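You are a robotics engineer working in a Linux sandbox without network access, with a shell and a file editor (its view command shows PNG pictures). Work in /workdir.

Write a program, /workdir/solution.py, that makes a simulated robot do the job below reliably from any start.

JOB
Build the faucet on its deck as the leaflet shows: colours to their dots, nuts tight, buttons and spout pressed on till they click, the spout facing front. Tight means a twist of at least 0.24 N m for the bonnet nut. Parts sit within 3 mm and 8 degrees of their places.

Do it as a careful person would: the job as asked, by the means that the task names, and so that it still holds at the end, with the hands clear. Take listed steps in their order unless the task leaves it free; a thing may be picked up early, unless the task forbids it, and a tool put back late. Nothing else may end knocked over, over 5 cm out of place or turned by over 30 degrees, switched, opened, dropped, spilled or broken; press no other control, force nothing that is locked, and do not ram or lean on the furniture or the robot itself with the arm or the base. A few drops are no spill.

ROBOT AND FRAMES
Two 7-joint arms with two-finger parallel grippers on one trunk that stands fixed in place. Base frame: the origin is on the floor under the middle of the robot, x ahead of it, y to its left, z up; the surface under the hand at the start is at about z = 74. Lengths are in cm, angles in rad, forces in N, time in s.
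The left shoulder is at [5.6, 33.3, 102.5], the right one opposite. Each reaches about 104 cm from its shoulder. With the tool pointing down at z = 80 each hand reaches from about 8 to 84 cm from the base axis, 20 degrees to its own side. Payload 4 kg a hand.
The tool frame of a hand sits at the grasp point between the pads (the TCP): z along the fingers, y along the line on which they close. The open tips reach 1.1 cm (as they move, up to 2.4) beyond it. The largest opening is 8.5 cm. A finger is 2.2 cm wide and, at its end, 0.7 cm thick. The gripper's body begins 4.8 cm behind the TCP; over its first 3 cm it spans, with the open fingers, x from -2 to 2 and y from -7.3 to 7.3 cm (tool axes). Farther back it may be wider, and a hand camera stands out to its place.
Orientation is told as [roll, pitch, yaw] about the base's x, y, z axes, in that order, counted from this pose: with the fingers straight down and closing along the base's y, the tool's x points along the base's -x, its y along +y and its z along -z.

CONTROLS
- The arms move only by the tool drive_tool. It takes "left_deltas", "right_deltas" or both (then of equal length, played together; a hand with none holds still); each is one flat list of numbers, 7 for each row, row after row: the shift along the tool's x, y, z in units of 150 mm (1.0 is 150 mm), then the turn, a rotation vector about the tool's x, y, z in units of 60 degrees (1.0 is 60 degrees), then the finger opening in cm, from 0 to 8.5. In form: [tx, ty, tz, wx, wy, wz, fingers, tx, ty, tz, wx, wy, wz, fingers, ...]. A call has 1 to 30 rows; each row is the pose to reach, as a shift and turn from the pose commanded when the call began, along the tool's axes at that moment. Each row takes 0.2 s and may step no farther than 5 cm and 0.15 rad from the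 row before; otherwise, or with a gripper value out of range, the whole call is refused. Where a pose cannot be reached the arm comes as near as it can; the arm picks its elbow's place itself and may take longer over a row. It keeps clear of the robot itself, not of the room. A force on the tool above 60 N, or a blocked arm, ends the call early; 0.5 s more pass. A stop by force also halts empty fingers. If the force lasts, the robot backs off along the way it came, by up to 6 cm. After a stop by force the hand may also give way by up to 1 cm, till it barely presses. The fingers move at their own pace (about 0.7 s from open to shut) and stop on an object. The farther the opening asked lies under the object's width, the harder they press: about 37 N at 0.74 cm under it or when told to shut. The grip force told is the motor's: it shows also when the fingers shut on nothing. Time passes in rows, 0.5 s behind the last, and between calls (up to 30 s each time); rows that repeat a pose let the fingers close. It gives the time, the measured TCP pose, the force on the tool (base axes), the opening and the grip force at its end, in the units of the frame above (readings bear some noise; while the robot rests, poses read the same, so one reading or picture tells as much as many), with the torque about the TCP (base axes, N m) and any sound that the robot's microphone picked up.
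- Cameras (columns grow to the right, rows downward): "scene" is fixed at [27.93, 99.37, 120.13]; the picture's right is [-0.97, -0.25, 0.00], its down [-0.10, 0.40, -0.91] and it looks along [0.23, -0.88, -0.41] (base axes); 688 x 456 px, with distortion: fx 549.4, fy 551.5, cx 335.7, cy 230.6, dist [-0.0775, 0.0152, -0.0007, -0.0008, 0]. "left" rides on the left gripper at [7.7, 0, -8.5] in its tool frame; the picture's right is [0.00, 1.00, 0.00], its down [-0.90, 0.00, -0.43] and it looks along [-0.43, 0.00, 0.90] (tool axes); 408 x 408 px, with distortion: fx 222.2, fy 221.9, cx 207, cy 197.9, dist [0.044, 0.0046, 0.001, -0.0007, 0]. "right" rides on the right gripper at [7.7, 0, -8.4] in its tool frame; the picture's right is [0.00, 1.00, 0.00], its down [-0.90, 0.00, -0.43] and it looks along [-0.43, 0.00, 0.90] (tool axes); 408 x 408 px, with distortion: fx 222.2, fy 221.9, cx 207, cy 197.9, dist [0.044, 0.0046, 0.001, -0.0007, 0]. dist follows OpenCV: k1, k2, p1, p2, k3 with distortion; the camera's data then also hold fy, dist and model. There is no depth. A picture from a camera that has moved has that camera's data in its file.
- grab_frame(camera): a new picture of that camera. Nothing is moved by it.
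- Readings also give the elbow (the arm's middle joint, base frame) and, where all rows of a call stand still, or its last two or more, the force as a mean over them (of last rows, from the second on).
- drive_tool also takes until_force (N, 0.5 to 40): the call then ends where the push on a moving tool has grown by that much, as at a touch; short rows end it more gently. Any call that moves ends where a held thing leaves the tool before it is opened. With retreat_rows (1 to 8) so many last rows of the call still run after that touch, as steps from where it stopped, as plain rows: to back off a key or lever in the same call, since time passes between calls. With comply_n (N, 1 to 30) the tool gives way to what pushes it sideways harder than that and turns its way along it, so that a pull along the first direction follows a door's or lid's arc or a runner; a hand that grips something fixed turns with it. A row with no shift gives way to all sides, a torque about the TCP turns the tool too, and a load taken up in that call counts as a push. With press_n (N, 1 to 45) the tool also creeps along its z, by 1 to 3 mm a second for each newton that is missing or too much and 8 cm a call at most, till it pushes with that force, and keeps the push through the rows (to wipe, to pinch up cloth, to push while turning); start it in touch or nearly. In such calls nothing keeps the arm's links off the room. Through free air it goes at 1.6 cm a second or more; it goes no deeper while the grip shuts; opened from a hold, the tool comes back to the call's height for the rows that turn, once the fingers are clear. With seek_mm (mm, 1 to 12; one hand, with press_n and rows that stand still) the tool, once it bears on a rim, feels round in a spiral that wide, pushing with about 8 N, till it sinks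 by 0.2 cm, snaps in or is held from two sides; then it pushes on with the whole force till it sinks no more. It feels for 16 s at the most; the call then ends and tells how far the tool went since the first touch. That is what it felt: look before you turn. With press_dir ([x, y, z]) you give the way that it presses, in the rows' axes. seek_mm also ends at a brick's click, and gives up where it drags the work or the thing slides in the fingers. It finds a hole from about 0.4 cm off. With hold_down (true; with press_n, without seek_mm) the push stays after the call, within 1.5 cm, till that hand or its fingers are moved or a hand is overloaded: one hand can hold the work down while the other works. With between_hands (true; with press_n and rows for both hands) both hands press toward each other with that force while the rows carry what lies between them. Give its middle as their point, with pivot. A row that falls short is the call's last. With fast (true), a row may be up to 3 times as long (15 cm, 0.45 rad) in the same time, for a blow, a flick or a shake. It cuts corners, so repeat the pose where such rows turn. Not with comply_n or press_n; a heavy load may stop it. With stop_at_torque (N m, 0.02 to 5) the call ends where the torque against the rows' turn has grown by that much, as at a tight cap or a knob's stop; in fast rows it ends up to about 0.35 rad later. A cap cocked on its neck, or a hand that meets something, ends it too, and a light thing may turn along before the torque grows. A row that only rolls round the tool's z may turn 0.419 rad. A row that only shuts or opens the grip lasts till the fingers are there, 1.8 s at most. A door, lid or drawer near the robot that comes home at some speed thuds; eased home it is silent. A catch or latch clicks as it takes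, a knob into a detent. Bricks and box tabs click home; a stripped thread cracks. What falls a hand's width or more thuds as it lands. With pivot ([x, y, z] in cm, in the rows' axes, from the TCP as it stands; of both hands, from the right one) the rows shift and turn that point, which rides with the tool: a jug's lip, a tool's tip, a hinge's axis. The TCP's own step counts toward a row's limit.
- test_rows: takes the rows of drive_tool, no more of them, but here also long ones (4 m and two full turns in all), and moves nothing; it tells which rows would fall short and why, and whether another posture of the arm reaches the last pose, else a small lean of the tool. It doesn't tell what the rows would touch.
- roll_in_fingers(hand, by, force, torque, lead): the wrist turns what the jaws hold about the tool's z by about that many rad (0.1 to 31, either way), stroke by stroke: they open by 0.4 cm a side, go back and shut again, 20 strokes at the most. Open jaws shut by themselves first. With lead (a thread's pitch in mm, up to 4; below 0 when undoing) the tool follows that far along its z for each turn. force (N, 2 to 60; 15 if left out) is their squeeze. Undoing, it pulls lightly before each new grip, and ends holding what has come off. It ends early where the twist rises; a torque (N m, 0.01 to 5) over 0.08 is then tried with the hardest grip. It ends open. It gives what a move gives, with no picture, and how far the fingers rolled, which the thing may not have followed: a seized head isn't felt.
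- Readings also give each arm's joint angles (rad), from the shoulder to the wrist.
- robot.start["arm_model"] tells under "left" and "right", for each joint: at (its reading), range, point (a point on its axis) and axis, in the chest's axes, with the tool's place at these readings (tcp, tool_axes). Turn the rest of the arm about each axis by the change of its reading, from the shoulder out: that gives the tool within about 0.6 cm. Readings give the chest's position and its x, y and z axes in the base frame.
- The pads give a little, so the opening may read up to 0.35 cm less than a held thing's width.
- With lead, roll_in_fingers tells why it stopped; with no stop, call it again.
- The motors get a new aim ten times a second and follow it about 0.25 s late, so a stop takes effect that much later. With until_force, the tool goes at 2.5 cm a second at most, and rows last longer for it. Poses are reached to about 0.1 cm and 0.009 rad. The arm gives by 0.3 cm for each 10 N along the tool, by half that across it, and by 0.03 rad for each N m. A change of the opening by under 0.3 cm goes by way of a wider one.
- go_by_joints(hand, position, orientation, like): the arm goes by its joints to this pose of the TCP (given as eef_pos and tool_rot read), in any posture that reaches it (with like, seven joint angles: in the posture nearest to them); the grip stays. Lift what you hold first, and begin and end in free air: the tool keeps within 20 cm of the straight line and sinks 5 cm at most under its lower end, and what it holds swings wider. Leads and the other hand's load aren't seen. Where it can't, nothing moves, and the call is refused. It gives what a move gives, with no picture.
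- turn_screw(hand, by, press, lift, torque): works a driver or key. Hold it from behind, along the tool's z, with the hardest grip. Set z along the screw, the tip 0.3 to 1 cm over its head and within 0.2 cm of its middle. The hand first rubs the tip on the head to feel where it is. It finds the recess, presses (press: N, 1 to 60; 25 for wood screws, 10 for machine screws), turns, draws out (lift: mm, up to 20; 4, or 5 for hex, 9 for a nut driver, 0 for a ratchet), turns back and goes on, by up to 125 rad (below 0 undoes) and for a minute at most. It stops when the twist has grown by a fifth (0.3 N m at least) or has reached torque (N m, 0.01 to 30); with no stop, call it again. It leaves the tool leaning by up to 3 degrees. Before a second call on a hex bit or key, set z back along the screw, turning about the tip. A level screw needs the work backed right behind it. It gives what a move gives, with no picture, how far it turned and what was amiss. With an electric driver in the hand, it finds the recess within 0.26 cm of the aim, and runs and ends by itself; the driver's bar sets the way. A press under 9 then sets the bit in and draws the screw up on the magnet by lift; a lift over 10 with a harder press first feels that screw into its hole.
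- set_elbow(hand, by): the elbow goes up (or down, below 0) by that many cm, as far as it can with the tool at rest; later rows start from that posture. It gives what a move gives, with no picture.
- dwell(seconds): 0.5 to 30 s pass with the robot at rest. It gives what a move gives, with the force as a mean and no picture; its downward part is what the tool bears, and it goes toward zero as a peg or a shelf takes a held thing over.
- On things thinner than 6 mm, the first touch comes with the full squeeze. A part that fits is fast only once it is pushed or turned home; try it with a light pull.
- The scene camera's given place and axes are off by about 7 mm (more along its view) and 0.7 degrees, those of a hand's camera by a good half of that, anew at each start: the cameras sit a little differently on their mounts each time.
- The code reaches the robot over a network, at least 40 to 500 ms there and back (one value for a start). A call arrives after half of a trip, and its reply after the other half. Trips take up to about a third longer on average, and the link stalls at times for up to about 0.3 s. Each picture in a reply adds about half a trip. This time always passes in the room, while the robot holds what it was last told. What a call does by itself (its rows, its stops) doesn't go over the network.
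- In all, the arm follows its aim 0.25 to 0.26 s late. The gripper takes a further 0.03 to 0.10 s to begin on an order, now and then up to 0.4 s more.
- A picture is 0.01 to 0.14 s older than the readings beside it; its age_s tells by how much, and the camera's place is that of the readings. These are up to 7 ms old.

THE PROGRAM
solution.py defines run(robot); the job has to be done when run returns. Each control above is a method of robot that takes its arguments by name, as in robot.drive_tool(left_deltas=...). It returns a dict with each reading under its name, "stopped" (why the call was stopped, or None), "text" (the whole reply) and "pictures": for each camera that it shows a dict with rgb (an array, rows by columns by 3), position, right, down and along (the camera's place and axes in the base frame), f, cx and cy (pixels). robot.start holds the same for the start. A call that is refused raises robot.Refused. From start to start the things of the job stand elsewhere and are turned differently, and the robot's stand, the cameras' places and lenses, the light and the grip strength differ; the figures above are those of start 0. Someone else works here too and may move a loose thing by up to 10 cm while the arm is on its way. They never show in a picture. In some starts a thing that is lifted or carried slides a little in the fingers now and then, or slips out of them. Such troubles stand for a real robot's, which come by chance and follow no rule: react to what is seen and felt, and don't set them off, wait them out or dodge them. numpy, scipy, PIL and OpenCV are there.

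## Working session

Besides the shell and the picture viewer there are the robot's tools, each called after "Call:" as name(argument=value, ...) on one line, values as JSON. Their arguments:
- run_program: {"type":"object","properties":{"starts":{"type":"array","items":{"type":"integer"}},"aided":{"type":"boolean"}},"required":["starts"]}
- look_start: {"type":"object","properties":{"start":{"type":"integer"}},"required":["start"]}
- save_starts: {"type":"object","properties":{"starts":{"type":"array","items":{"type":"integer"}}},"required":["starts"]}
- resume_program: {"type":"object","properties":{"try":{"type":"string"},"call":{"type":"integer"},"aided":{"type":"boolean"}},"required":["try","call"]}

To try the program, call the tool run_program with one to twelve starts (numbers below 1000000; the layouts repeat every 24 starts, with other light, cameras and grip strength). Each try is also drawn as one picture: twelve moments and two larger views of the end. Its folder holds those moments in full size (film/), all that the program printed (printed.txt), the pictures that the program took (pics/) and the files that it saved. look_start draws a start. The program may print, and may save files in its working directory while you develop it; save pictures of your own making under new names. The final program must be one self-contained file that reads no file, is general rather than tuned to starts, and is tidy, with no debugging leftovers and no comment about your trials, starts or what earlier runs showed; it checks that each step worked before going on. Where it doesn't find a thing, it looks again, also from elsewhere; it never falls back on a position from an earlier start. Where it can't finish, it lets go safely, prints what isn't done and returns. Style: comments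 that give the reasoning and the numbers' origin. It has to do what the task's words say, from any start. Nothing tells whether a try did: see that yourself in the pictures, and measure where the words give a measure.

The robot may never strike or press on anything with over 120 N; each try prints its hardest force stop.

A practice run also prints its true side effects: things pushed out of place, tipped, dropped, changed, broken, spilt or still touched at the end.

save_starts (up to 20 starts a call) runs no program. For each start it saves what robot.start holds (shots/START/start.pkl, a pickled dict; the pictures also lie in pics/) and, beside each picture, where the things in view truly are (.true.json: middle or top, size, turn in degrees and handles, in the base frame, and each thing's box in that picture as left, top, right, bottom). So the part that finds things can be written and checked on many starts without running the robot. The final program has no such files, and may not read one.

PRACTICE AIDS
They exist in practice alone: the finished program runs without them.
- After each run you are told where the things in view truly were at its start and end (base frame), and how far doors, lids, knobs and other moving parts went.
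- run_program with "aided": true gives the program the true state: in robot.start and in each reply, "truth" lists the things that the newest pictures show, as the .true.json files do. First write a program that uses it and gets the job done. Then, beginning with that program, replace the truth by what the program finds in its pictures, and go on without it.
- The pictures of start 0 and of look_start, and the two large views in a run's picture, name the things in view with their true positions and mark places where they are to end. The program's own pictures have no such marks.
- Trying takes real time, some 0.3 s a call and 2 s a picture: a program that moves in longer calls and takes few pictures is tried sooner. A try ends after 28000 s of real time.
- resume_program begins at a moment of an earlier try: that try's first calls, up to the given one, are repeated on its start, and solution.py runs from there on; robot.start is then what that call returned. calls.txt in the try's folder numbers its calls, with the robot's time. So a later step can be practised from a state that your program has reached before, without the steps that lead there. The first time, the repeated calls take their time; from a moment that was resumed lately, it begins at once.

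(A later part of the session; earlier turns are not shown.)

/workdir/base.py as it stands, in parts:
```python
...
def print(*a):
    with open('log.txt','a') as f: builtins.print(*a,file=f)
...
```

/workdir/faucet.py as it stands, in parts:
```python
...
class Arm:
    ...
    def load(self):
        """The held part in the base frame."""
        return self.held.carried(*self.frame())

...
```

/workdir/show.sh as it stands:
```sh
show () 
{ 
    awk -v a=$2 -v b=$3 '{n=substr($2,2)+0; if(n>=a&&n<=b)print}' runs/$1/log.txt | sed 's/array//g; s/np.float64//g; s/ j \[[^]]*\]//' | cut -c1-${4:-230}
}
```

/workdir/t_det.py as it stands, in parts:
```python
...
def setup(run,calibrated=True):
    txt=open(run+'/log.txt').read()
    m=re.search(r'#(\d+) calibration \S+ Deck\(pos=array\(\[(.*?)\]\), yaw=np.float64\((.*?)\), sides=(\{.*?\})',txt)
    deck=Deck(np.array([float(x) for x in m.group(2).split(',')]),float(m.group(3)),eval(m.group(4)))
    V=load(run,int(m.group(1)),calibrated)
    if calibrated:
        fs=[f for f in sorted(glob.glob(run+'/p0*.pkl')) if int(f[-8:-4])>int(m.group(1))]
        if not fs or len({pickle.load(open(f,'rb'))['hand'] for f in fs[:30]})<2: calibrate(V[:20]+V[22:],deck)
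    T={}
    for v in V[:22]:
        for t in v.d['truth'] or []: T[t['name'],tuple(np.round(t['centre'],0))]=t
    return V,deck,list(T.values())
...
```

Call:
run_program(starts=[33,38,36,44], aided=true)

```text
start 33: the program ran to its end; ended at 453 s after 159 calls; force stops 0; side effects: none; picture: runs/016_start33/film.png
truly, at the start (base frame, cm): faucet display deck middle [56.5, -6.2, 78.7], turned -93.0 degrees; base gasket middle [71.1, -0.2, 75.6], turned -87.0 degrees; base gasket middle [71.5, -9.0, 75.6], turned -87.0 degrees; base gasket middle [72.0, -17.8, 75.6], turned -87.0 degrees; red cartridge middle [82.7, 35.0, 77.6], turned -27.0 degrees; valve cover middle [71.9, 44.7, 76.3], turned 167.0 degrees; cross handle middle [69.5, -32.2, 75.0], turned 87.0 degrees; blue cartridge middle [44.9, -18.0, 77.6], turned -180.0 degrees; valve cover middle [73.6, 25.7, 76.3], turned -24.0 degrees; cross handle middle [33.8, -28.5, 75.0], turned -156.0 degrees; spout flange middle [76.8, -41.0, 74.7], turned 113.0 degrees; swivel bush middle [62.6, -43.3, 75.0], turned 107.0 degrees; sprayer collar middle [45.3, -26.0, 75.5], turned -164.0 degrees; side sprayer middle [48.7, -47.9, 79.4], turned -121.0 degrees; bonnet nut middle [63.8, 25.2, 74.8], turned 87.0 degrees; red index button middle [57.8, 33.3, 74.7], turned -36.0 degrees
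truly, at the end (base frame, cm): faucet display deck middle [56.5, -6.2, 78.7], turned -93.0 degrees; base gasket middle [71.1, -0.2, 75.6], turned -87.0 degrees; base gasket middle [71.5, -9.0, 75.6], turned -87.0 degrees; red cartridge middle [57.1, 7.9, 81.8], turned -55.0 degrees; cross handle middle [69.5, -32.2, 75.0], turned 87.0 degrees; blue cartridge middle [44.9, -18.0, 77.6], turned -180.0 degrees; valve cover middle [73.6, 25.7, 76.3], turned -24.0 degrees; cross handle middle [33.8, -28.5, 75.0], turned -156.0 degrees; spout flange middle [76.8, -41.0, 74.7], turned 113.0 degrees; swivel bush middle [62.6, -43.3, 75.0], turned 107.0 degrees; sprayer collar middle [45.3, -26.0, 75.5], turned -164.0 degrees; side sprayer middle [48.7, -47.9, 79.4], turned -121.0 degrees; bonnet nut middle [57.2, 8.0, 80.4], turned 54.0 degrees; red index button middle [57.8, 33.3, 74.7], turned -36.0 degrees; bonnet nut middle [68.3, 7.7, 74.8], turned -109.0 degrees; blue index button middle [53.2, 35.9, 74.7], turned 74.0 degrees

start 38: the program ran to its end; ended at 418 s after 156 calls; force stops 0; side effects: none; picture: runs/016_start38/film.png
truly, at the start (base frame, cm): faucet display deck middle [58.3, -18.0, 78.7], turned -91.0 degrees; base gasket middle [69.8, -13.2, 75.6], turned -90.0 degrees; base gasket middle [69.8, -22.0, 75.6], turned -90.0 degrees; base gasket middle [69.9, -30.8, 75.6], turned -90.0 degrees; red cartridge middle [72.0, 7.7, 77.6], turned -61.0 degrees; valve cover middle [35.7, -7.6, 76.3], turned -90.0 degrees; cross handle middle [34.5, -46.2, 75.0], turned -38.0 degrees; blue cartridge middle [43.1, -10.3, 77.6], turned 19.0 degrees; valve cover middle [81.8, 15.8, 76.3], turned -94.0 degrees; cross handle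 middle [70.2, -46.3, 75.0], turned 12.0 degrees; spout flange middle [81.1, -46.0, 74.7], turned -121.0 degrees; swivel bush middle [73.8, -37.9, 75.0], turned 155.0 degrees; sprayer collar middle [46.4, -24.4, 75.5], turned -8.0 degrees; side sprayer middle [69.9, -71.5, 79.4], turned 92.0 degrees; bonnet nut middle [65.8, 11.5, 74.8], turned 111.0 degrees; red index button middle [69.1, 23.0, 74.7], turned 81.0 degrees
truly, at the end (base frame, cm): faucet display deck middle [58.3, -18.0, 78.7], turned -91.0 degrees; base gasket middle [69.8, -13.2, 75.6], turned -90.0 degrees; base gasket middle [69.8, -22.0, 75.6], turned -90.0 degrees; base gasket middle [69.9, -30.8, 75.6], turned -90.0 degrees; red cartridge middle [58.6, -3.8, 81.8], turned -75.0 degrees; valve cover middle [35.7, -7.6, 76.3], turned -90.0 degrees; cross handle middle [34.5, -46.2, 75.0], turned -38.0 degrees; blue cartridge middle [43.1, -10.3, 77.6], turned 19.0 degrees; valve cover middle [81.8, 15.8, 76.3], turned -94.0 degrees; cross handle middle [70.2, -46.3, 75.0], turned 12.0 degrees; spout flange middle [81.1, -46.0, 74.7], turned -121.0 degrees; swivel bush middle [73.8, -37.9, 75.0], turned 155.0 degrees; sprayer collar middle [46.4, -24.4, 75.5], turned -8.0 degrees; side sprayer middle [69.9, -71.5, 79.4], turned 92.0 degrees; bonnet nut middle [58.6, -3.8, 80.4], turned 68.0 degrees; bonnet nut middle [61.2, 4.6, 74.8], turned 168.0 degrees

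start 36: the program ran to its end; ended at 264 s after 122 calls; force stops 0; side effects: none; picture: runs/016_start36/film.png
truly, at the start (base frame, cm): faucet display deck middle [59.7, -10.3, 78.7], turned -89.0 degrees; base gasket middle [70.4, -5.0, 75.6], turned -85.0 degrees; base gasket middle [71.1, -13.8, 75.6], turned -85.0 degrees; base gasket middle [71.8, -22.6, 75.6], turned -85.0 degrees; red cartridge middle [42.2, 9.7, 77.6], turned 52.0 degrees; valve cover middle [83.6, 33.0, 76.3], turned 101.0 degrees; cross handle middle [70.0, -34.8, 75.0], turned -115.0 degrees; blue cartridge middle [68.8, 11.7, 77.6], turned -15.0 degrees; valve cover middle [43.6, 25.6, 76.3], turned 142.0 degrees; cross handle middle [84.0, -37.3, 75.0], turned -85.0 degrees; spout flange middle [38.9, -39.1, 74.7], turned -178.0 degrees; swivel bush middle [77.7, -45.8, 75.0], turned -112.0 degrees; sprayer collar middle [58.9, -50.1, 75.5], turned 121.0 degrees; side sprayer middle [87.2, -50.1, 79.4], turned 170.0 degrees; bonnet nut middle [74.4, 24.0, 74.8], turned 74.0 degrees; red index button middle [76.9, 38.1, 74.7], turned -117.0 degrees
truly, at the end (base frame, cm): faucet display deck middle [59.7, -10.3, 78.7], turned -89.0 degrees; base gasket middle [70.4, -5.0, 75.6], turned -85.0 degrees; base gasket middle [71.1, -13.8, 75.6], turned -85.0 degrees; base gasket middle [71.8, -22.6, 75.6], turned -85.0 degrees; red cartridge middle [42.2, 9.7, 77.6], turned 52.0 degrees; valve cover middle [83.6, 33.0, 76.3], turned 101.0 degrees; cross handle middle [70.0, -34.8, 75.0], turned -115.0 degrees; blue cartridge middle [68.8, 11.7, 77.6], turned -15.0 degrees; cross handle middle [84.0, -37.3, 75.0], turned -85.0 degrees; spout flange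 middle [38.9, -39.1, 74.7], turned -178.0 degrees; swivel bush middle [77.7, -45.8, 75.0], turned -112.0 degrees; sprayer collar middle [59.9, -25.0, 77.1], turned 115.0 degrees; side sprayer middle [87.2, -50.1, 79.4], turned 170.0 degrees; bonnet nut middle [70.1, 5.1, 74.8], turned -139.0 degrees; gooseneck spout middle [69.5, -53.0, 82.3], turned -90.0 degrees; sprayer holder middle [60.0, -38.5, 75.0], turned -90.0 degrees
CRASH

start 44: the program ran to its end; ended at 346 s after 170 calls; force stops 0; side effects: fa cradle is still touched; picture: runs/016_start44/film.png
truly, at the start (base frame, cm): faucet display deck middle [55.7, -2.7, 78.7], turned -87.0 degrees; base gasket middle [68.9, 8.4, 75.6], turned -93.0 degrees; base gasket middle [68.4, -0.4, 75.6], turned -93.0 degrees; base gasket middle [68.0, -9.1, 75.6], turned -93.0 degrees; red cartridge middle [46.9, 36.2, 77.6], turned -108.0 degrees; valve cover middle [83.8, 36.1, 76.3], turned 63.0 degrees; cross handle middle [72.8, -37.2, 75.0], turned -146.0 degrees; blue cartridge middle [36.8, 10.6, 77.6], turned -177.0 degrees; valve cover middle [71.2, 26.9, 76.3], turned -75.0 degrees; cross handle middle [51.8, -47.4, 75.0], turned 157.0 degrees; spout flange middle [63.4, -28.9, 74.7], turned 121.0 degrees; swivel bush middle [63.1, -39.1, 75.0], turned 15.0 degrees; sprayer collar middle [67.7, -17.5, 75.5], turned -21.0 degrees; side sprayer middle [33.2, -32.8, 79.4], turned -139.0 degrees; bonnet nut middle [71.0, 16.4, 74.8], turned 86.0 degrees; red index button middle [59.9, 31.5, 74.7], turned 81.0 degrees
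truly, at the end (base frame, cm): faucet display deck middle [55.7, -2.7, 78.7], turned -87.0 degrees; base gasket middle [68.9, 8.4, 75.6], turned -93.0 degrees; base gasket middle [68.4, -0.4, 75.6], turned -93.0 degrees; base gasket middle [68.0, -9.1, 75.6], turned -93.0 degrees; red cartridge middle [46.9, 36.2, 77.6], turned -108.0 degrees; valve cover middle [83.8, 36.1, 76.3], turned 63.0 degrees; cross handle middle [72.8, -37.2, 75.0], turned -146.0 degrees; blue cartridge middle [36.8, 10.6, 77.6], turned -177.0 degrees; valve cover middle [71.2, 26.9, 76.3], turned -75.0 degrees; cross handle middle [51.8, -47.4, 75.0], turned 157.0 degrees; spout flange middle [63.4, -28.9, 74.7], turned 121.0 degrees; swivel bush middle [63.1, -39.1, 75.0], turned 15.0 degrees; sprayer collar middle [56.3, -17.4, 79.7], turned -31.0 degrees; side sprayer middle [33.2, -32.8, 79.4], turned -139.0 degrees; red index button middle [59.9, 31.5, 74.7], turned 81.0 degrees; bonnet nut middle [64.7, 20.7, 74.8], turned 179.0 degrees
```

```bash
cd /workdir; for s in 33 38 36 44; do echo == $s; grep -E -A0 "!|CRASH|Error|calibration" runs/016_start$s/log.txt | sed 's/array//g; s/np.float64//g' | cut -c1-210; done; grep -A22 '!text' runs/016_start33/log.txt | cut -c1-200 | head -30
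```

```text
== 33
 168.0 #65 calibration 0.09139910708522336 Deck(pos=([56.7 , -2.18, 77.4 ]), yaw=(-0.0446718729734791), sides={'red': 1, 'blue': -1}) [([ 0.24,  0.07,  0.74, -0.  , -0.01, -0.  ]), ([-0.21, -0.25, -0.67, -0.  ,
--
 329.5 #110 !roll time_s: 329.5  15.882
--
 365.5 #111 !roll time_s: 365.5 the twist at the wrist rose to the torque asked for 3.159
--
 377.4 #117 !turn 0 0.683 [-0.08, -0.09, 0.21] [-0.08, 0.03, 0.1] [0.06, 0.04, 0.12] [1.0, 0.3, 0.9] 23.5 
--
 382.9 #120 !turn 1 0.565 [-0.05, 0.06, 0.38] [0.03, 0.09, 0.09] [0.04, 0.04, 0.16] [-3.3, 0.5, 0.7] 23.5 
--
 388.4 #123 !turn 2 0.444 [0.04, 0.01, 0.17] [0.07, -0.07, 0.09] [0.05, -0.06, 0.21] [1.4, -0.6, 0.9] 23.9 
--
 393.9 #126 !turn 3 0.319 [-0.04, -0.01, 0.13] [-0.06, 0.03, 0.06] [0.04, 0.06, -0.07] [-1.5, -2.0, -0.6] 23.6 
--
 399.4 #129 !turn 4 0.195 [-0.02, -0.04, -0.03] [0.1, 0.0, -0.06] [0.05, 0.01, -0.08] [1.6, -0.4, 2.7] 23.6 
--
 404.9 #132 !turn 5 0.083 [-0.14, 0.08, 0.21] [0.06, 0.02, 0.1] [0.01, -0.03, 0.11] [-2.2, -2.7, 0.8] 23.7 
--
 410.4 #135 !turn 6 -0.038 [0.02, 0.02, 0.28] [0.11, -0.09, 0.12] [0.04, 0.01, 0.17] [-1.8, -1.9, 0.8] 23.9 
--
 415.9 #138 !turn 7 -0.161 [-0.1, 0.02, 0.09] [-0.06, 0.01, 0.04] [0.03, -0.01, -0.02] [-2.5, -2.4, 0.4] 24.0 
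--
 421.4 #141 !turn 8 -0.282 [0.12, -0.06, 0.0] [-0.02, 0.03, 0.09] [0.04, -0.06, -0.13] [0.2, -0.7, 0.4] 24.0 
--
 426.9 #144 !turn 9 -0.402 [-0.16, 0.07, 0.04] [-0.11, 0.04, -0.04] [0.17, -0.15, -0.18] [0.1, -0.6, -1.2] 23.9 
--
 432.5 #147 !turn 10 -0.51 [-0.01, -0.13, 0.09] [0.03, -0.14, 0.14] [-0.05, 0.19, 0.2] [-0.7, -2.0, 1.6] 23.5 
--
 438.0 #150 !turn 11 -0.638 [0.02, -0.07, 0.22] [0.05, -0.05, 0.12] [0.01, 0.18, 0.08] [-2.3, 1.9, -1.3] 23.7 
--
 443.5 #153 !turn 12 -0.762 [0.0, -0.1, 0.1] [-0.07, 0.07, 0.15] [0.01, -0.11, 0.01] [-3.4, -2.2, -0.7] 23.7 
--
 449.0 #156 !turn 13 -0.886 [0.03, 0.01, -0.05] [0.04, -0.06, -0.29] [0.02, -0.11, -0.25] [-3.1, -1.2, 0.2] 24.0 
 449.0 #156 !text time_s: 449.0
== 38
 156.1 #68 calibration 0.08661176519531741 Deck(pos=([ 58.36, -14.02,  77.4 ]), yaw=(-0.023420002281773773), sides={'red': 1, 'blue': -1}) [([ 0.01, -0.23, -0.09,  0.  , -0.  ,  0.01]), ([ 0.24, -0.06,  0.49,  
--
 309.2 #107 !roll time_s: 309.2  15.708
--
 336.3 #108 !roll time_s: 336.3 the twist at the wrist rose to the torque asked for 2.496
--
 349.8 #114 !turn 0 0.686 [-0.01, 0.01, 0.09] [0.01, 0.04, -0.06] [-0.07, 0.02, 0.08] [-1.3, -2.1, 0.6] 19.3 
--
 354.8 #117 !turn 1 0.564 [0.01, -0.07, -0.08] [0.05, 0.05, -0.1] [0.04, -0.01, -0.01] [1.6, 1.1, 0.3] 19.5 
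--
 359.8 #120 !turn 2 0.449 [0.03, -0.04, 0.26] [0.04, -0.02, 0.13] [-0.06, -0.13, 0.16] [-0.6, 0.4, -0.4] 19.5 
--
 364.7 #123 !turn 3 0.328 [-0.1, -0.04, 0.19] [-0.04, -0.06, 0.24] [0.13, 0.09, 0.0] [0.5, 0.2, -0.3] 19.4 
--
 369.6 #126 !turn 4 0.204 [-0.07, -0.03, 0.1] [-0.09, -0.05, 0.17] [-0.02, -0.04, 0.17] [0.1, -1.2, -0.4] 19.7 
--
 374.6 #129 !turn 5 0.082 [-0.08, -0.07, 0.11] [0.0, 0.03, 0.11] [0.16, 0.06, -0.06] [0.3, -0.1, 0.2] 19.7 
--
 379.5 #132 !turn 6 -0.038 [-0.04, -0.03, 0.04] [0.07, 0.0, -0.01] [0.11, 0.09, -0.11] [0.8, -0.6, 0.3] 19.3 
--
 384.4 #135 !turn 7 -0.15 [0.12, 0.01, 0.19] [0.09, -0.01, 0.16] [-0.01, -0.04, 0.17] [0.4, 0.2, 0.4] 20.1 
--
 389.4 #138 !turn 8 -0.274 [0.06, -0.02, 0.22] [-0.12, 0.0, 0.18] [-0.01, -0.02, 0.19] [0.1, -0.5, 0.0] 18.7 
--
 394.3 #141 !turn 9 -0.396 [0.06, 0.0, 0.09] [0.02, 0.0, 0.0] [0.13, -0.04, -0.05] [0.0, -0.7, 0.4] 19.7 
--
 399.2 #144 !turn 10 -0.518 [0.04, 0.02, 0.03] [0.08, 0.03, -0.05] [-0.07, -0.04, 0.01] [-0.8, 0.6, 0.7] 20.3 
--
 404.2 #147 !turn 11 -0.631 [-0.1, 0.04, 0.15] [-0.12, 0.05, 0.1] [0.03, -0.04, 0.16] [0.3, -0.4, 0.5] 20.0 
--
 409.2 #150 !turn 12 -0.755 [-0.01, -0.02, 0.26] [0.17, -0.07, 0.1] [-0.04, 0.04, -0.02] [-0.9, -0.2, 1.0] 20.1 
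--
 414.2 #153 !turn 13 -0.872 [0.12, 0.0, 0.03] [0.02, 0.03, -0.04] [-0.16, 0.11, 0.04] [-0.7, -0.3, 1.1] 19.9 
 414.2 #153 !text time_s: 414.2
== 36
 157.1 #66 calibration 0.09889518686356169 Deck(pos=([59.7 , -6.26, 77.4 ]), yaw=(0.010761121270149457), sides={'red': 1, 'blue': -1}) [([-0.1 ,  0.2 , -0.35,  0.  , -0.  ,  0.  ]), ([-0.57, -0.44, -0.47,  0.  
--
 192.1 #77 !collar 0 peck [ 0.02 -0.04] -0.01 -0.01 [0.03 0.04] 0 [0]
--
 209.6 #83 !collar 1 seek [0.17 0.02] 1.77 0.02 [-0.1  -0.07] stopped in row 1 (right hand): it sank and bears again, or is held from two sides; the commanded pose is now the measured one [1]
--
 263.7 #122 CRASH Traceback (most recent call last):
== 44
 154.9 #65 calibration 0.08653316517234189 Deck(pos=([55.54,  1.29, 77.4 ]), yaw=(0.04511915824303358), sides={'red': 1, 'blue': -1}) [([ 0.1 , -0.18, -0.4 , -0.01,  0.01,  0.01]), ([ 0.02, -0.14,  0.19, -0.01,
--
 202.9 #88 !collar 0 peck [-0.    0.05] 1.79 0.00 [-0.07  0.06] 2 [0]
--
 215.4 #94 !collar 1 seek [0.12 0.06] 1.80 -0.02 [-0.1  -0.02] stopped in row 1 (right hand): it sank and bears again, or is held from two sides; the commanded pose is now the measured one [0]
--
 240.2 #111 !collar 2 peck [0.06 0.14] 1.77 -0.01 [ 0.07 -0.02] 4 [0]
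--
 257.4 #121 !collar 3 seek [0.11 0.22] 1.78 -0.01 [-0.1   0.02] stopped in row 1 (right hand): it sank and bears again, or is held from two sides; the commanded pose is now the measured one [0]
--
 294.8 #147 !collar 4 peck [-0.07  0.19] 1.78 -0.01 [-0.01 -0.06] 5 [0]
--
 306.8 #153 !collar 5 seek [-0.07  0.19] 1.76 -0.04 [-0.07 -0.03] stopped in row 1 (right hand): it sank and bears again, or is held from two sides; the commanded pose is now the measured one [0]
--
 321.9 #163 !collar 6 peck [-0.21  0.03] 1.78 -0.01 [-0.03  0.06] 0 [0]
--
 346.0 #170 !collar 7 seek [-0.18 -0.02] 1.77 1.23 [0.13 0.21] None [27]
 449.0 #156 !text time_s: 449.0
left_eef_pos: [57.18, 7.91, 82.5]
left_tool_rot: [0.0, 0.004, 1.799]
left_force: [-3.1, -1.2, 0.2]
left_mean force: [-2.67, -1.36, 0.27]
left_torque: [0.02, -0.11, -0.25]
left_width: 3.5
left_gripper_force: 24.0
left_joint angles: [0.302, 0.85, -0.283, 1.332, 0.25, 0.993, 0.712]
left_elbow: [36.08, 23.96, 130.36]
right_eef_pos: [42.02, -51.84, 100.08]
right_tool_rot: [0.0, 0.004, 3.142]
right_force: [-0.2, 0.3, -0.4]
right_mean force: [-0.08, 0.12, 0.23]
right_torque: [-0.03, -0.02, 0.0]
right_width: 0.01
right_gripper_force: 19.5
right_joint angles: [-0.888, 0.326, -0.539, 1.67, 0.178, 1.192, 0.305]
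right_elbow: [13.98, -43.68, 142.45]
chest position: [-0.0, 0.01, 102.46]
chest axes: [[1.0, 0.0, 0.0001], [0.0, 1.0, 0.0], [-0.0001, 0.0, 1.0]]
 450.7 #157   . drive l 4  [57.24, 7.98, 82.49] [0.0, 0.004, 1.799] F [-0.2, -0.4, -0.9] T [0.02, 0.01, -0.02] w 5.55 0.0 j [ 0.3  0.8 -0.3  1.3  0.2  1.   0.7]  
 452.7 #158   . drive l 6  [57.4, 7.95, 90.51] [0.0, 0.004, 1.799] F [-0.4, -0.1, 0.6] T [0.04, -0.02, 0.04] w 5.55 0.1 j [ 0.3  0.8 -0.3  1.2  0.2  1.2  0.7]  
```

```bash
cd /workdir; . ./show.sh; tail -4 runs/016_start36/log.txt | cut -c1-200; show 016_start36 84 122 150 | grep -v "^$" | awk 'NR<12 || NR>34' ; python3 - <<'E'
import pickle,glob
for run in ('016_start33','016_start38','015_start38','015_start25','015_start44','012_start0'):
    seq=[]
    for f in sorted(glob.glob(f'runs/{run}/p0*.pkl')):
        for t in pickle.load(open(f,'rb'))['truth'] or []:
            if 'nut' in t['name'] and 80<t['centre'][2]<81.2:
                k=(round(t['centre'][1]),t['centre'][2],t['yaw'])
                if k not in seq: seq.append(k); last=t
    print(run,seq)
print(last)
E
```

```text
    raise self.lose()
faucet.Dropped: the part left the fingers

 263.7 #122 END cpu 25.642392626
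 211.0 #84   . drive r 3  [59.93, -24.91, 81.97] [-0.004, 0.005, -2.986] F [-0.3, 0.9, -0.2] T [0.01, -0.02, -0.03] w 4.08 26.9  
 212.6 #85   . drive r 19 {'until_force': 3} [59.97, -24.88, 81.66] [-0.004, 0.004, -2.986] F [-0.3, -0.6, 0.3] T [-0.03, 0.0, 0.02] w 4.08 26.8 stopp
 213.8 #86   . drive r 3  [60.03, -24.94, 81.86] [-0.004, 0.004, -2.986] F [-0.5, -0.4, -0.5] T [-0.05, -0.04, 0.02] w 4.08 26.1  
 215.2 #87   . drive r 19 {'until_force': 3} [60.05, -24.96, 81.63] [-0.004, 0.004, -2.986] F [-0.4, -0.3, 1.0] T [-0.01, 0.01, 0.01] w 4.08 26.9 stop
 216.4 #88   . drive r 3  [60.02, -24.85, 81.89] [-0.004, 0.004, -2.986] F [-0.4, -0.9, 0.0] T [0.0, -0.01, -0.02] w 4.08 26.9  
 218.1 #89   . drive r 19 {'until_force': 3} [59.97, -24.87, 81.66] [-0.004, 0.005, -2.986] F [0.9, 0.0, 0.0] T [-0.01, 0.01, -0.03] w 4.08 26.5 stopp
 219.3 #90   . drive r 3  [59.88, -24.85, 81.84] [-0.004, 0.005, -2.986] F [0.5, 0.0, -0.3] T [0.0, -0.01, 0.01] w 4.08 26.9  
 220.5 #91   . drive r 3  [59.9, -24.72, 81.95] [-0.004, 0.005, -2.986] F [-0.9, -0.4, 0.0] T [-0.02, -0.03, 0.0] w 4.08 27.0  
 221.7 #92   . drive r 3  [59.87, -24.84, 82.03] [-0.004, 0.005, -2.986] F [-1.1, 0.0, -0.2] T [0.01, 0.05, -0.01] w 4.08 26.8  
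 223.4 #93   . drive r 20 {'until_force': 3} [59.9, -24.84, 81.63] [-0.004, 0.004, -2.986] F [-0.4, 0.0, 1.5] T [0.02, 0.02, -0.03] w 4.08 26.7 stoppe
 224.6 #94   . drive r 3  [59.85, -24.92, 81.86] [-0.004, 0.005, -2.986] F [-0.2, 0.1, 0.2] T [-0.05, -0.01, -0.02] w 4.08 26.9  
 257.1 #118   . drive r 3  [59.7, -24.94, 82.03] [-0.004, 0.005, -2.988] F [0.2, -0.1, 0.1] T [-0.03, 0.01, 0.0] w 4.08 26.5  
 258.7 #119   . drive r 19 {'until_force': 3} [59.71, -24.91, 81.67] [-0.004, 0.004, -2.986] F [-1.0, 0.1, -0.2] T [0.02, -0.04, 0.0] w 4.08 27.0 stop
 259.9 #120   . drive r 3  [59.76, -25.01, 81.89] [-0.004, 0.005, -2.986] F [0.5, -0.5, -0.2] T [-0.01, 0.01, -0.03] w 4.08 27.3  
 262.5 #121   . drive r 19 {'until_force': 3} [59.81, -25.0, 80.97] [-0.004, 0.004, -2.988] F [-0.4, 0.6, 0.9] T [-0.02, 0.0, 0.01] w 2.69 0.0 stopped
 263.7 #122   . drive r 3  [59.81, -25.12, 81.82] [-0.004, 0.005, -2.986] F [-1.2, 0.0, 0.5] T [-0.01, 0.04, 0.0] w 2.69 0.1  
 263.7 #122 CRASH Traceback (most recent call last):
 263.7 #122 END cpu 25.642392626
016_start33 [(8, 80.8, 69.0), (8, 80.4, 54.0)]
016_start38 [(-4, 80.8, 81.0), (-4, 80.4, 68.0)]
015_start38 [(-4, 80.8, 81.0), (-4, 80.4, 67.0), (-24, 80.4, 55.0)]
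015_start25 [(18, 80.8, 120.0), (18, 80.4, 104.0), (-3, 80.8, 48.0), (-3, 80.4, 31.0)]
015_start44 [(-9, 80.8, 64.0), (-9, 80.4, 49.0)]
012_start0 [(12, 80.8, 49.0), (12, 80.4, 32.0)]
{'name': 'bonnet nut', 'centre': [54.9, 12.4, 80.4], 'size': [3.6, 3.6, 1.6], 'yaw': 32.0, 'tilt': 0, 'foot_top_z': [79.6, 81.2]}
```

```bash
cd /workdir && ls && wc -l src/*.py && cat build.sh && cat src/a_head.py src/b_shapes.py
```

```text
__pycache__
base.py
build.sh
cal0.py
col.py
dev.py
dims.py
ed.py
faucet.py
geo.py
mont.py
pics
replay.py
runs
shots
show.sh
side.py
solution.py
sp.py
src
start0
summ.py
t1.py
t2.py
t3.py
t4.py
t5.py
t6.py
t7.py
t_cov.py
t_det.py
t_find.py
t_hand.py
t_held.py
t_ins.py
tab.py
v
vis.py
wrapper.py
wrapper_exp.py
wrapper_survey.py
   86 src/a_head.py
  176 src/b_shapes.py
  199 src/c_view.py
  252 src/d_find.py
  157 src/e_plan.py
  143 src/f_arm.py
  182 src/g_bench.py
  249 src/h_job.py
 1444 total
cd /workdir; cat src/*.py > faucet.py
"""Builds the kitchen faucet of the leaflet on its deck.

The hand cameras survey the bench and are calibrated on the deck.  Each part is then
found by its colours, measured by fitting its outline to close pictures, gripped with
the hand and the lean that reach it, set in by feel and looked at once more.

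Lengths are in cm, angles in rad, forces in N.  The sizes of the parts, the deck and the
gripper were measured in calibrated camera pictures, to about half a millimetre.
"""
import itertools
from dataclasses import dataclass, replace

import cv2
import numpy as np
from scipy.optimize import least_squares
from scipy.spatial.transform import Rotation

PI = np.pi
EX, EY, UP = np.eye(3)
TABLE = 74.0
BENCH = np.array([[26.0, -78.0], [98.0, 70.0]])   # corners of the stretch that the arms can work

# The deck, from the foot of its middle post: x to the back, y to the left; heights over the floor.
DECK_TOP = TABLE + 3.4
VALVE_TOP = DECK_TOP + 2.95
POST_TOP = DECK_TOP + 6.0
VALVE_Y, DOT_X, HOLE_Y = 10.2, -4.2, -18.8
DECK_MIDDLE_Y, DECK_HALF = -4.0, (5.5, 18.5)

# The leaflet's stand: half its width, its height, and how far it leans back per cm of height.
LEAFLET_HALF, LEAFLET_HEIGHT, LEAFLET_LEAN = 20.5, 26.5, 0.54

# The spout: radius of its bend, and the height over its foot at which the bend begins.
BEND, BEND_Z = 4.5, 8.6


class Trouble(Exception):
    """A step went wrong in a way that another attempt may mend."""


class Dropped(Trouble):
    def __init__(self, thing):
        super().__init__("the part left the fingers")
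        self.thing = thing   # where it was last held


class Missing(Trouble):
    def __init__(self, thing):
        super().__init__("the part is not in sight")
        self.thing = thing   # where it was last seen


class GiveUp(Exception):
    """The job cannot be carried on."""


def unit(v):
    v = np.asarray(v, float)
    return v / np.maximum(np.linalg.norm(v, axis=-1, keepdims=True), 1e-9)


def turn(rotvec):
    return Rotation.from_rotvec(rotvec).as_matrix()


def heading(angle):
    return np.array([np.cos(angle), np.sin(angle), 0.0])


def circle(centre, radius, count=16):
    return centre + radius * np.array([heading(2 * PI * k / count) for k in range(count)])


def wrap(angle, period=2 * PI):
    return (angle + period / 2) % period - period / 2


def apart(a, b):
    """Distance seen from above."""
    return float(np.hypot(a[0] - b[0], a[1] - b[1]))


def ramp(x, zero, one):
    return np.clip((x - zero) / (one - zero), 0, 1).astype(np.float32)


# ---------------------------------------------------------------------------------- shapes

class Lathe:
    """A round body about its own z, with the edges that a camera sees on it.

    outer and bore are lists of (radius, height); rings are the corners that show as edges.
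    """

    def __init__(self, outer, bore=((0, 0), (0, 1)), rings=(), at=(0, 0, 0), axis=UP):
        self.outer, self.bore, self.rings = np.array(outer, float), np.array(bore, float), rings
        self.at = np.array(at, float)
        self.axes = Rotation.align_vectors([axis], [UP])[0].as_matrix()

    def inside(self, points):
        q = (points - self.at) @ self.axes
        rho, z = np.hypot(q[..., 0], q[..., 1]), q[..., 2]
        bore = np.interp(z, self.bore[:, 1], self.bore[:, 0])
        skin = 0.035   # so that a point on the surface does not hide itself
        return ((z > self.outer[0, 1] + skin) & (z < self.outer[-1, 1] - skin)
                & (rho < np.interp(z, self.outer[:, 1], self.outer[:, 0]) - skin)
                & ((bore == 0) | (rho > bore + skin)))

    def edges(self, eye):
        """Points and directions of the rings and of the flanks' outline, six to the cm."""
        eye = (eye - self.at) @ self.axes
        points, along = [np.zeros((0, 3))], [np.zeros((0, 3))]
        for r, z in self.rings:
            a = np.linspace(0, 2 * PI, 4 * int(max(5, 9 * r)), endpoint=False)
            points.append(np.c_[r * np.cos(a), r * np.sin(a), np.full(len(a), z)])
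            along.append(np.c_[-np.sin(a), np.cos(a), 0 * a])
        facing, off = np.arctan2(eye[1], eye[0]), max(np.hypot(eye[0], eye[1]), 1e-6)
        for (r0, z0), (r1, z1) in zip(self.outer, self.outer[1:]):
            grazing = (r0 + (r1 - r0) / max(z1 - z0, 1e-6) * (eye[2] - z0)) / off
            if z1 - z0 < 0.5 or abs(grazing) > 0.9:
                continue
            for a in (facing + np.arccos(grazing), facing - np.arccos(grazing)):
                foot, top = r0 * heading(a) + z0 * UP, r1 * heading(a) + z1 * UP
                n = max(1, int(6 * np.linalg.norm(np.cross(top - foot, unit(eye - foot)))))
                points.append(foot + (np.arange(n)[:, None] + 0.5) / n * (top - foot))
                along.append(np.tile(unit(top - foot), (n, 1)))
        return np.vstack(points) @ self.axes.T + self.at, np.vstack(along) @ self.axes.T

    def surface(self):
        """Points on the outer surface, for the room that the body takes."""
        return np.vstack([circle(z * UP, r, 12) for r, z in self.outer]) @ self.axes.T + self.at


def seen_edges(shape, eye):
    """The edges of a shape (a list of lathes) that it does not hide from the eye itself."""
    points, along = (np.vstack(x) for x in zip(*(piece.edges(eye) for piece in shape)))
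    steps = np.linspace(0.35, 3.3, 40)[:, None] ** 2
    sight = points[:, None] + unit(eye - points)[:, None] * steps
    hidden = np.any([piece.inside(sight).any(1) for piece in shape], 0)
    return points[~hidden], along[~hidden]


def flat(*radii):
    return [Lathe([(0, 0), (0, 0.01)], rings=[(r, 0) for r in radii])]


def spout_line(angles):
    """The middle of the spout's bend; its foot is at the origin and its outlet toward +x."""
    return np.c_[BEND * (1 - np.cos(angles)), 0 * angles, BEND_Z + BEND * np.sin(angles)]


def spout_shape():
    line = spout_line(np.linspace(0, PI, 11))
    bend = [Lathe([(0.9, -0.1), (0.9, np.linalg.norm(b - a) + 0.1)], at=a, axis=unit(b - a))
            for a, b in zip(line, line[1:])]
    return bend + [Lathe([(1.35, 0), (1.35, 3.7), (1.05, 4.7), (0.9, 4.7), (0.9, BEND_Z)],
                         rings=[(1.35, 0), (1.05, 4.7)]),
                   Lathe([(1.1, 6.2), (1.1, 7.7), (0.9, 7.7), (0.9, BEND_Z)],
                         rings=[(1.1, 6.2), (1.1, 7.7)], at=2 * BEND * EX)]


def handle_shape():
    arm = [(0.45, 1.0), (0.45, 2.3), (0.65, 2.45), (0.65, 2.75), (0.38, 3.0)]
    return [Lathe([(1.1, 0), (1.1, 2)], [(0.43, 0), (0.43, 2)], [(1.1, 0), (1.1, 2), (0.43, 2)])] + [
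        Lathe(arm, rings=[(0.65, 2.6), (0.38, 3.0)], at=1.2 * UP, axis=heading(k * PI / 2)) for k in range(4)]


@dataclass(eq=False)
class Kind:
    """One sort of part.

    zones tell how it looks from above: (tint, height, inner radius, outer radius), where a
    tint with a leading "-" must be absent and "own" stands for the part's red or blue.
    width is what the jaws close on, tip the height of their ends over the part's foot, and
    lean the most that the tool may lean when the part is set into its place.
    """
    name: str
    shape: list
    zones: list
    width: float
    tip: float
    lean: float

    def __post_init__(self):
        self.surface = np.vstack([piece.surface() for piece in self.shape])
        self.height = self.surface[:, 2].max()
        self.radius = np.hypot(*self.surface[:, :2].T).max()


GASKET = Kind("gasket", [Lathe([(2.6, 0), (2.6, 0.4)], [(1.5, 0), (1.5, 0.4)], [(2.6, 0), (2.6, 0.4), (1.5, 0.4)])],
              [("dark", 0.4, 1.7, 2.35), ("-dark", 0.4, 0, 1.0), ("-dark", 0.3, 3.1, 3.5)], 5.2, -0.25, 0.65)
CARTRIDGE = Kind("cartridge",
                 [Lathe([(0.95, 0.1), (0.95, 2.1), (1.28, 2.1), (1.28, 2.5), (0.72, 2.5), (0.72, 3.7),
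                         (0.38, 3.7), (0.38, 7.1)], rings=[(0.95, 0.1), (1.28, 2.1), (1.28, 2.5), (0.36, 7.07)])],
                 [("own", 2.4, 0.6, 1.1), ("warm", 6.4, 0, 0.2), ("-own", 2.3, 2.0, 2.5)],
                 0.8, 4.6, 0.65)
NUT = Kind("bonnet nut", [Lathe([(1.8, 0), (1.8, 1.6)], [(1.45, 0), (1.45, 1.2), (0.8, 1.2), (0.8, 1.6)],
                                [(1.78, 0), (1.8, 1.57), (0.8, 1.6)])],
           [("warm", 1.6, 1.0, 1.6), ("-warm", 0.8, 2.5, 2.9), ("-pale", 1.6, 0, 0.5)], 3.55, 0.3, 0.36)
COVER = Kind("valve cover", [Lathe([(2.6, 0), (2.6, 1.2), (2.35, 1.6), (2.2, 4.2), (0.55, 4.7)],
                                   [(2.05, 0), (2.05, 4.0), (0.55, 4.0), (0.55, 4.7)],
                                   [(2.6, 0), (2.2, 4.2), (0.55, 4.7)])],
             [("grey", 4.45, 0.8, 1.9), ("mat", 2.3, 3.6, 4.1), ("-dark", 4.45, 0.8, 1.9)], 4.55, 2.0, 0.65)
HANDLE = Kind("cross handle", handle_shape(),
              [("grey", 2.0, 0.5, 1.0), ("cross", 1.3, 1.5, 2.8), ("mat", 1.0, 3.6, 4.0)], 3.3, 0.3, 0.36)
BUTTON = Kind("index button", [Lathe([(0.93, 0), (0.93, 1.1), (0.5, 1.33)], rings=[(0.92, 0.03), (0.93, 1.08)])],
              [("own", 1.0, 0, 0.65), ("-own", 0.7, 1.45, 1.9), ("-warm", 5.2, 0, 0.3)], 1.88, 0.25, 0.36)
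BUSH = Kind("swivel bush", [Lathe([(1.39, 0), (1.39, 2)], [(0.95, 0), (0.95, 2)], [(1.39, 0), (1.39, 2), (0.98, 2)])],
            [("white", 2.0, 1.0, 1.3), ("-white", 2.0, 0, 0.5), ("mat", 1.0, 2.1, 2.7)], 2.75, 0.4, 0.65)
FLANGE = Kind("spout flange", [Lathe([(2.6, 0), (2.6, 0.85), (2.1, 1.4)], [(1.5, 0), (1.5, 1.4)],
                                     [(2.6, 0), (2.6, 0.85), (2.1, 1.4), (1.5, 1.4)])],
              [("grey", 1.25, 1.65, 2.35), ("mat", 0.7, 0, 0.8), ("mat", 0.5, 3.1, 3.6)], 5.18, 0.17, 0.36)
SPOUT = Kind("spout", spout_shape(), [], 1.8, 7.9, 0.36)
COLLAR = Kind("sprayer collar", [Lathe([(1.35, 0), (1.35, 1.8), (2.1, 1.8), (2.1, 3)], [(0.95, 0), (0.95, 2.6), (1.2, 3)],
                                       [(1.35, 0), (2.1, 1.8), (2.1, 3), (0.95, 2.6)])],
              [("-mat", 3.0, 1.2, 1.9), ("dark", 2.8, 0.8, 1.9), ("mat", 2.3, 2.8, 3.3)], 4.15, 1.95, 0.36)
SPRAYER = Kind("side sprayer", [Lathe([(0.85, 0), (0.85, 2.2), (1.28, 2.2), (1.4, 8.5), (1.5, 8.6), (1.75, 9.3),
                                       (1.75, 10.3), (1.4, 10.8)],
                                      rings=[(0.85, 0), (1.28, 2.2), (1.5, 8.6), (1.75, 9.3), (1.75, 10.3)])],
               [("grey", 10.6, 0, 1.2), ("dark", 10.0, 1.3, 1.6), ("-black", 10.8, 0, 0.5), ("-dark", 9.7, 2.4, 2.9)], 3.45, 8.2, 0.65)

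# The parts that lie about on the bench: (kind, colour, how many).
KIT = [(GASKET, None, 3), (CARTRIDGE, "red", 1), (CARTRIDGE, "blue", 1), (NUT, None, 2), (COVER, None, 2),
       (HANDLE, None, 2), (BUTTON, "red", 1), (BUTTON, "blue", 1), (BUSH, None, 1), (FLANGE, None, 1),
       (COLLAR, None, 1), (SPRAYER, None, 1)]
RACK_TOP = TABLE + 1.4    # the gaskets lie on pedestals
HOLDER_TOP = TABLE + 1.1  # the spout stands on a peg in a wooden block


@dataclass(eq=False)
class Thing:
    """A part and where it is: the middle of its foot and its axes."""
    kind: Kind
    colour: str
    pos: np.ndarray
    axes: np.ndarray

    @property
    def name(self):
        return f"{self.colour} {self.kind.name}" if self.colour else self.kind.name

    @property
    def yaw(self):
        return np.arctan2(self.axes[1, 0], self.axes[0, 0])

    def surface(self):
        return self.kind.surface @ self.axes.T + self.pos

    def columns(self):
        """The room that it takes, as (outline, top) for each of its pieces."""
        clouds = [piece.surface() @ self.axes.T + self.pos for piece in self.kind.shape]
        return [(cloud, cloud[:, 2].max()) for cloud in clouds]

    def within(self, pos, axes):
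        """The same part, told in the frame with that origin and those axes."""
        return replace(self, pos=(self.pos - pos) @ axes, axes=axes.T @ self.axes)

    def carried(self, pos, axes):
        """The reverse of within."""
        return replace(self, pos=pos + axes @ self.pos, axes=axes @ self.axes)
```

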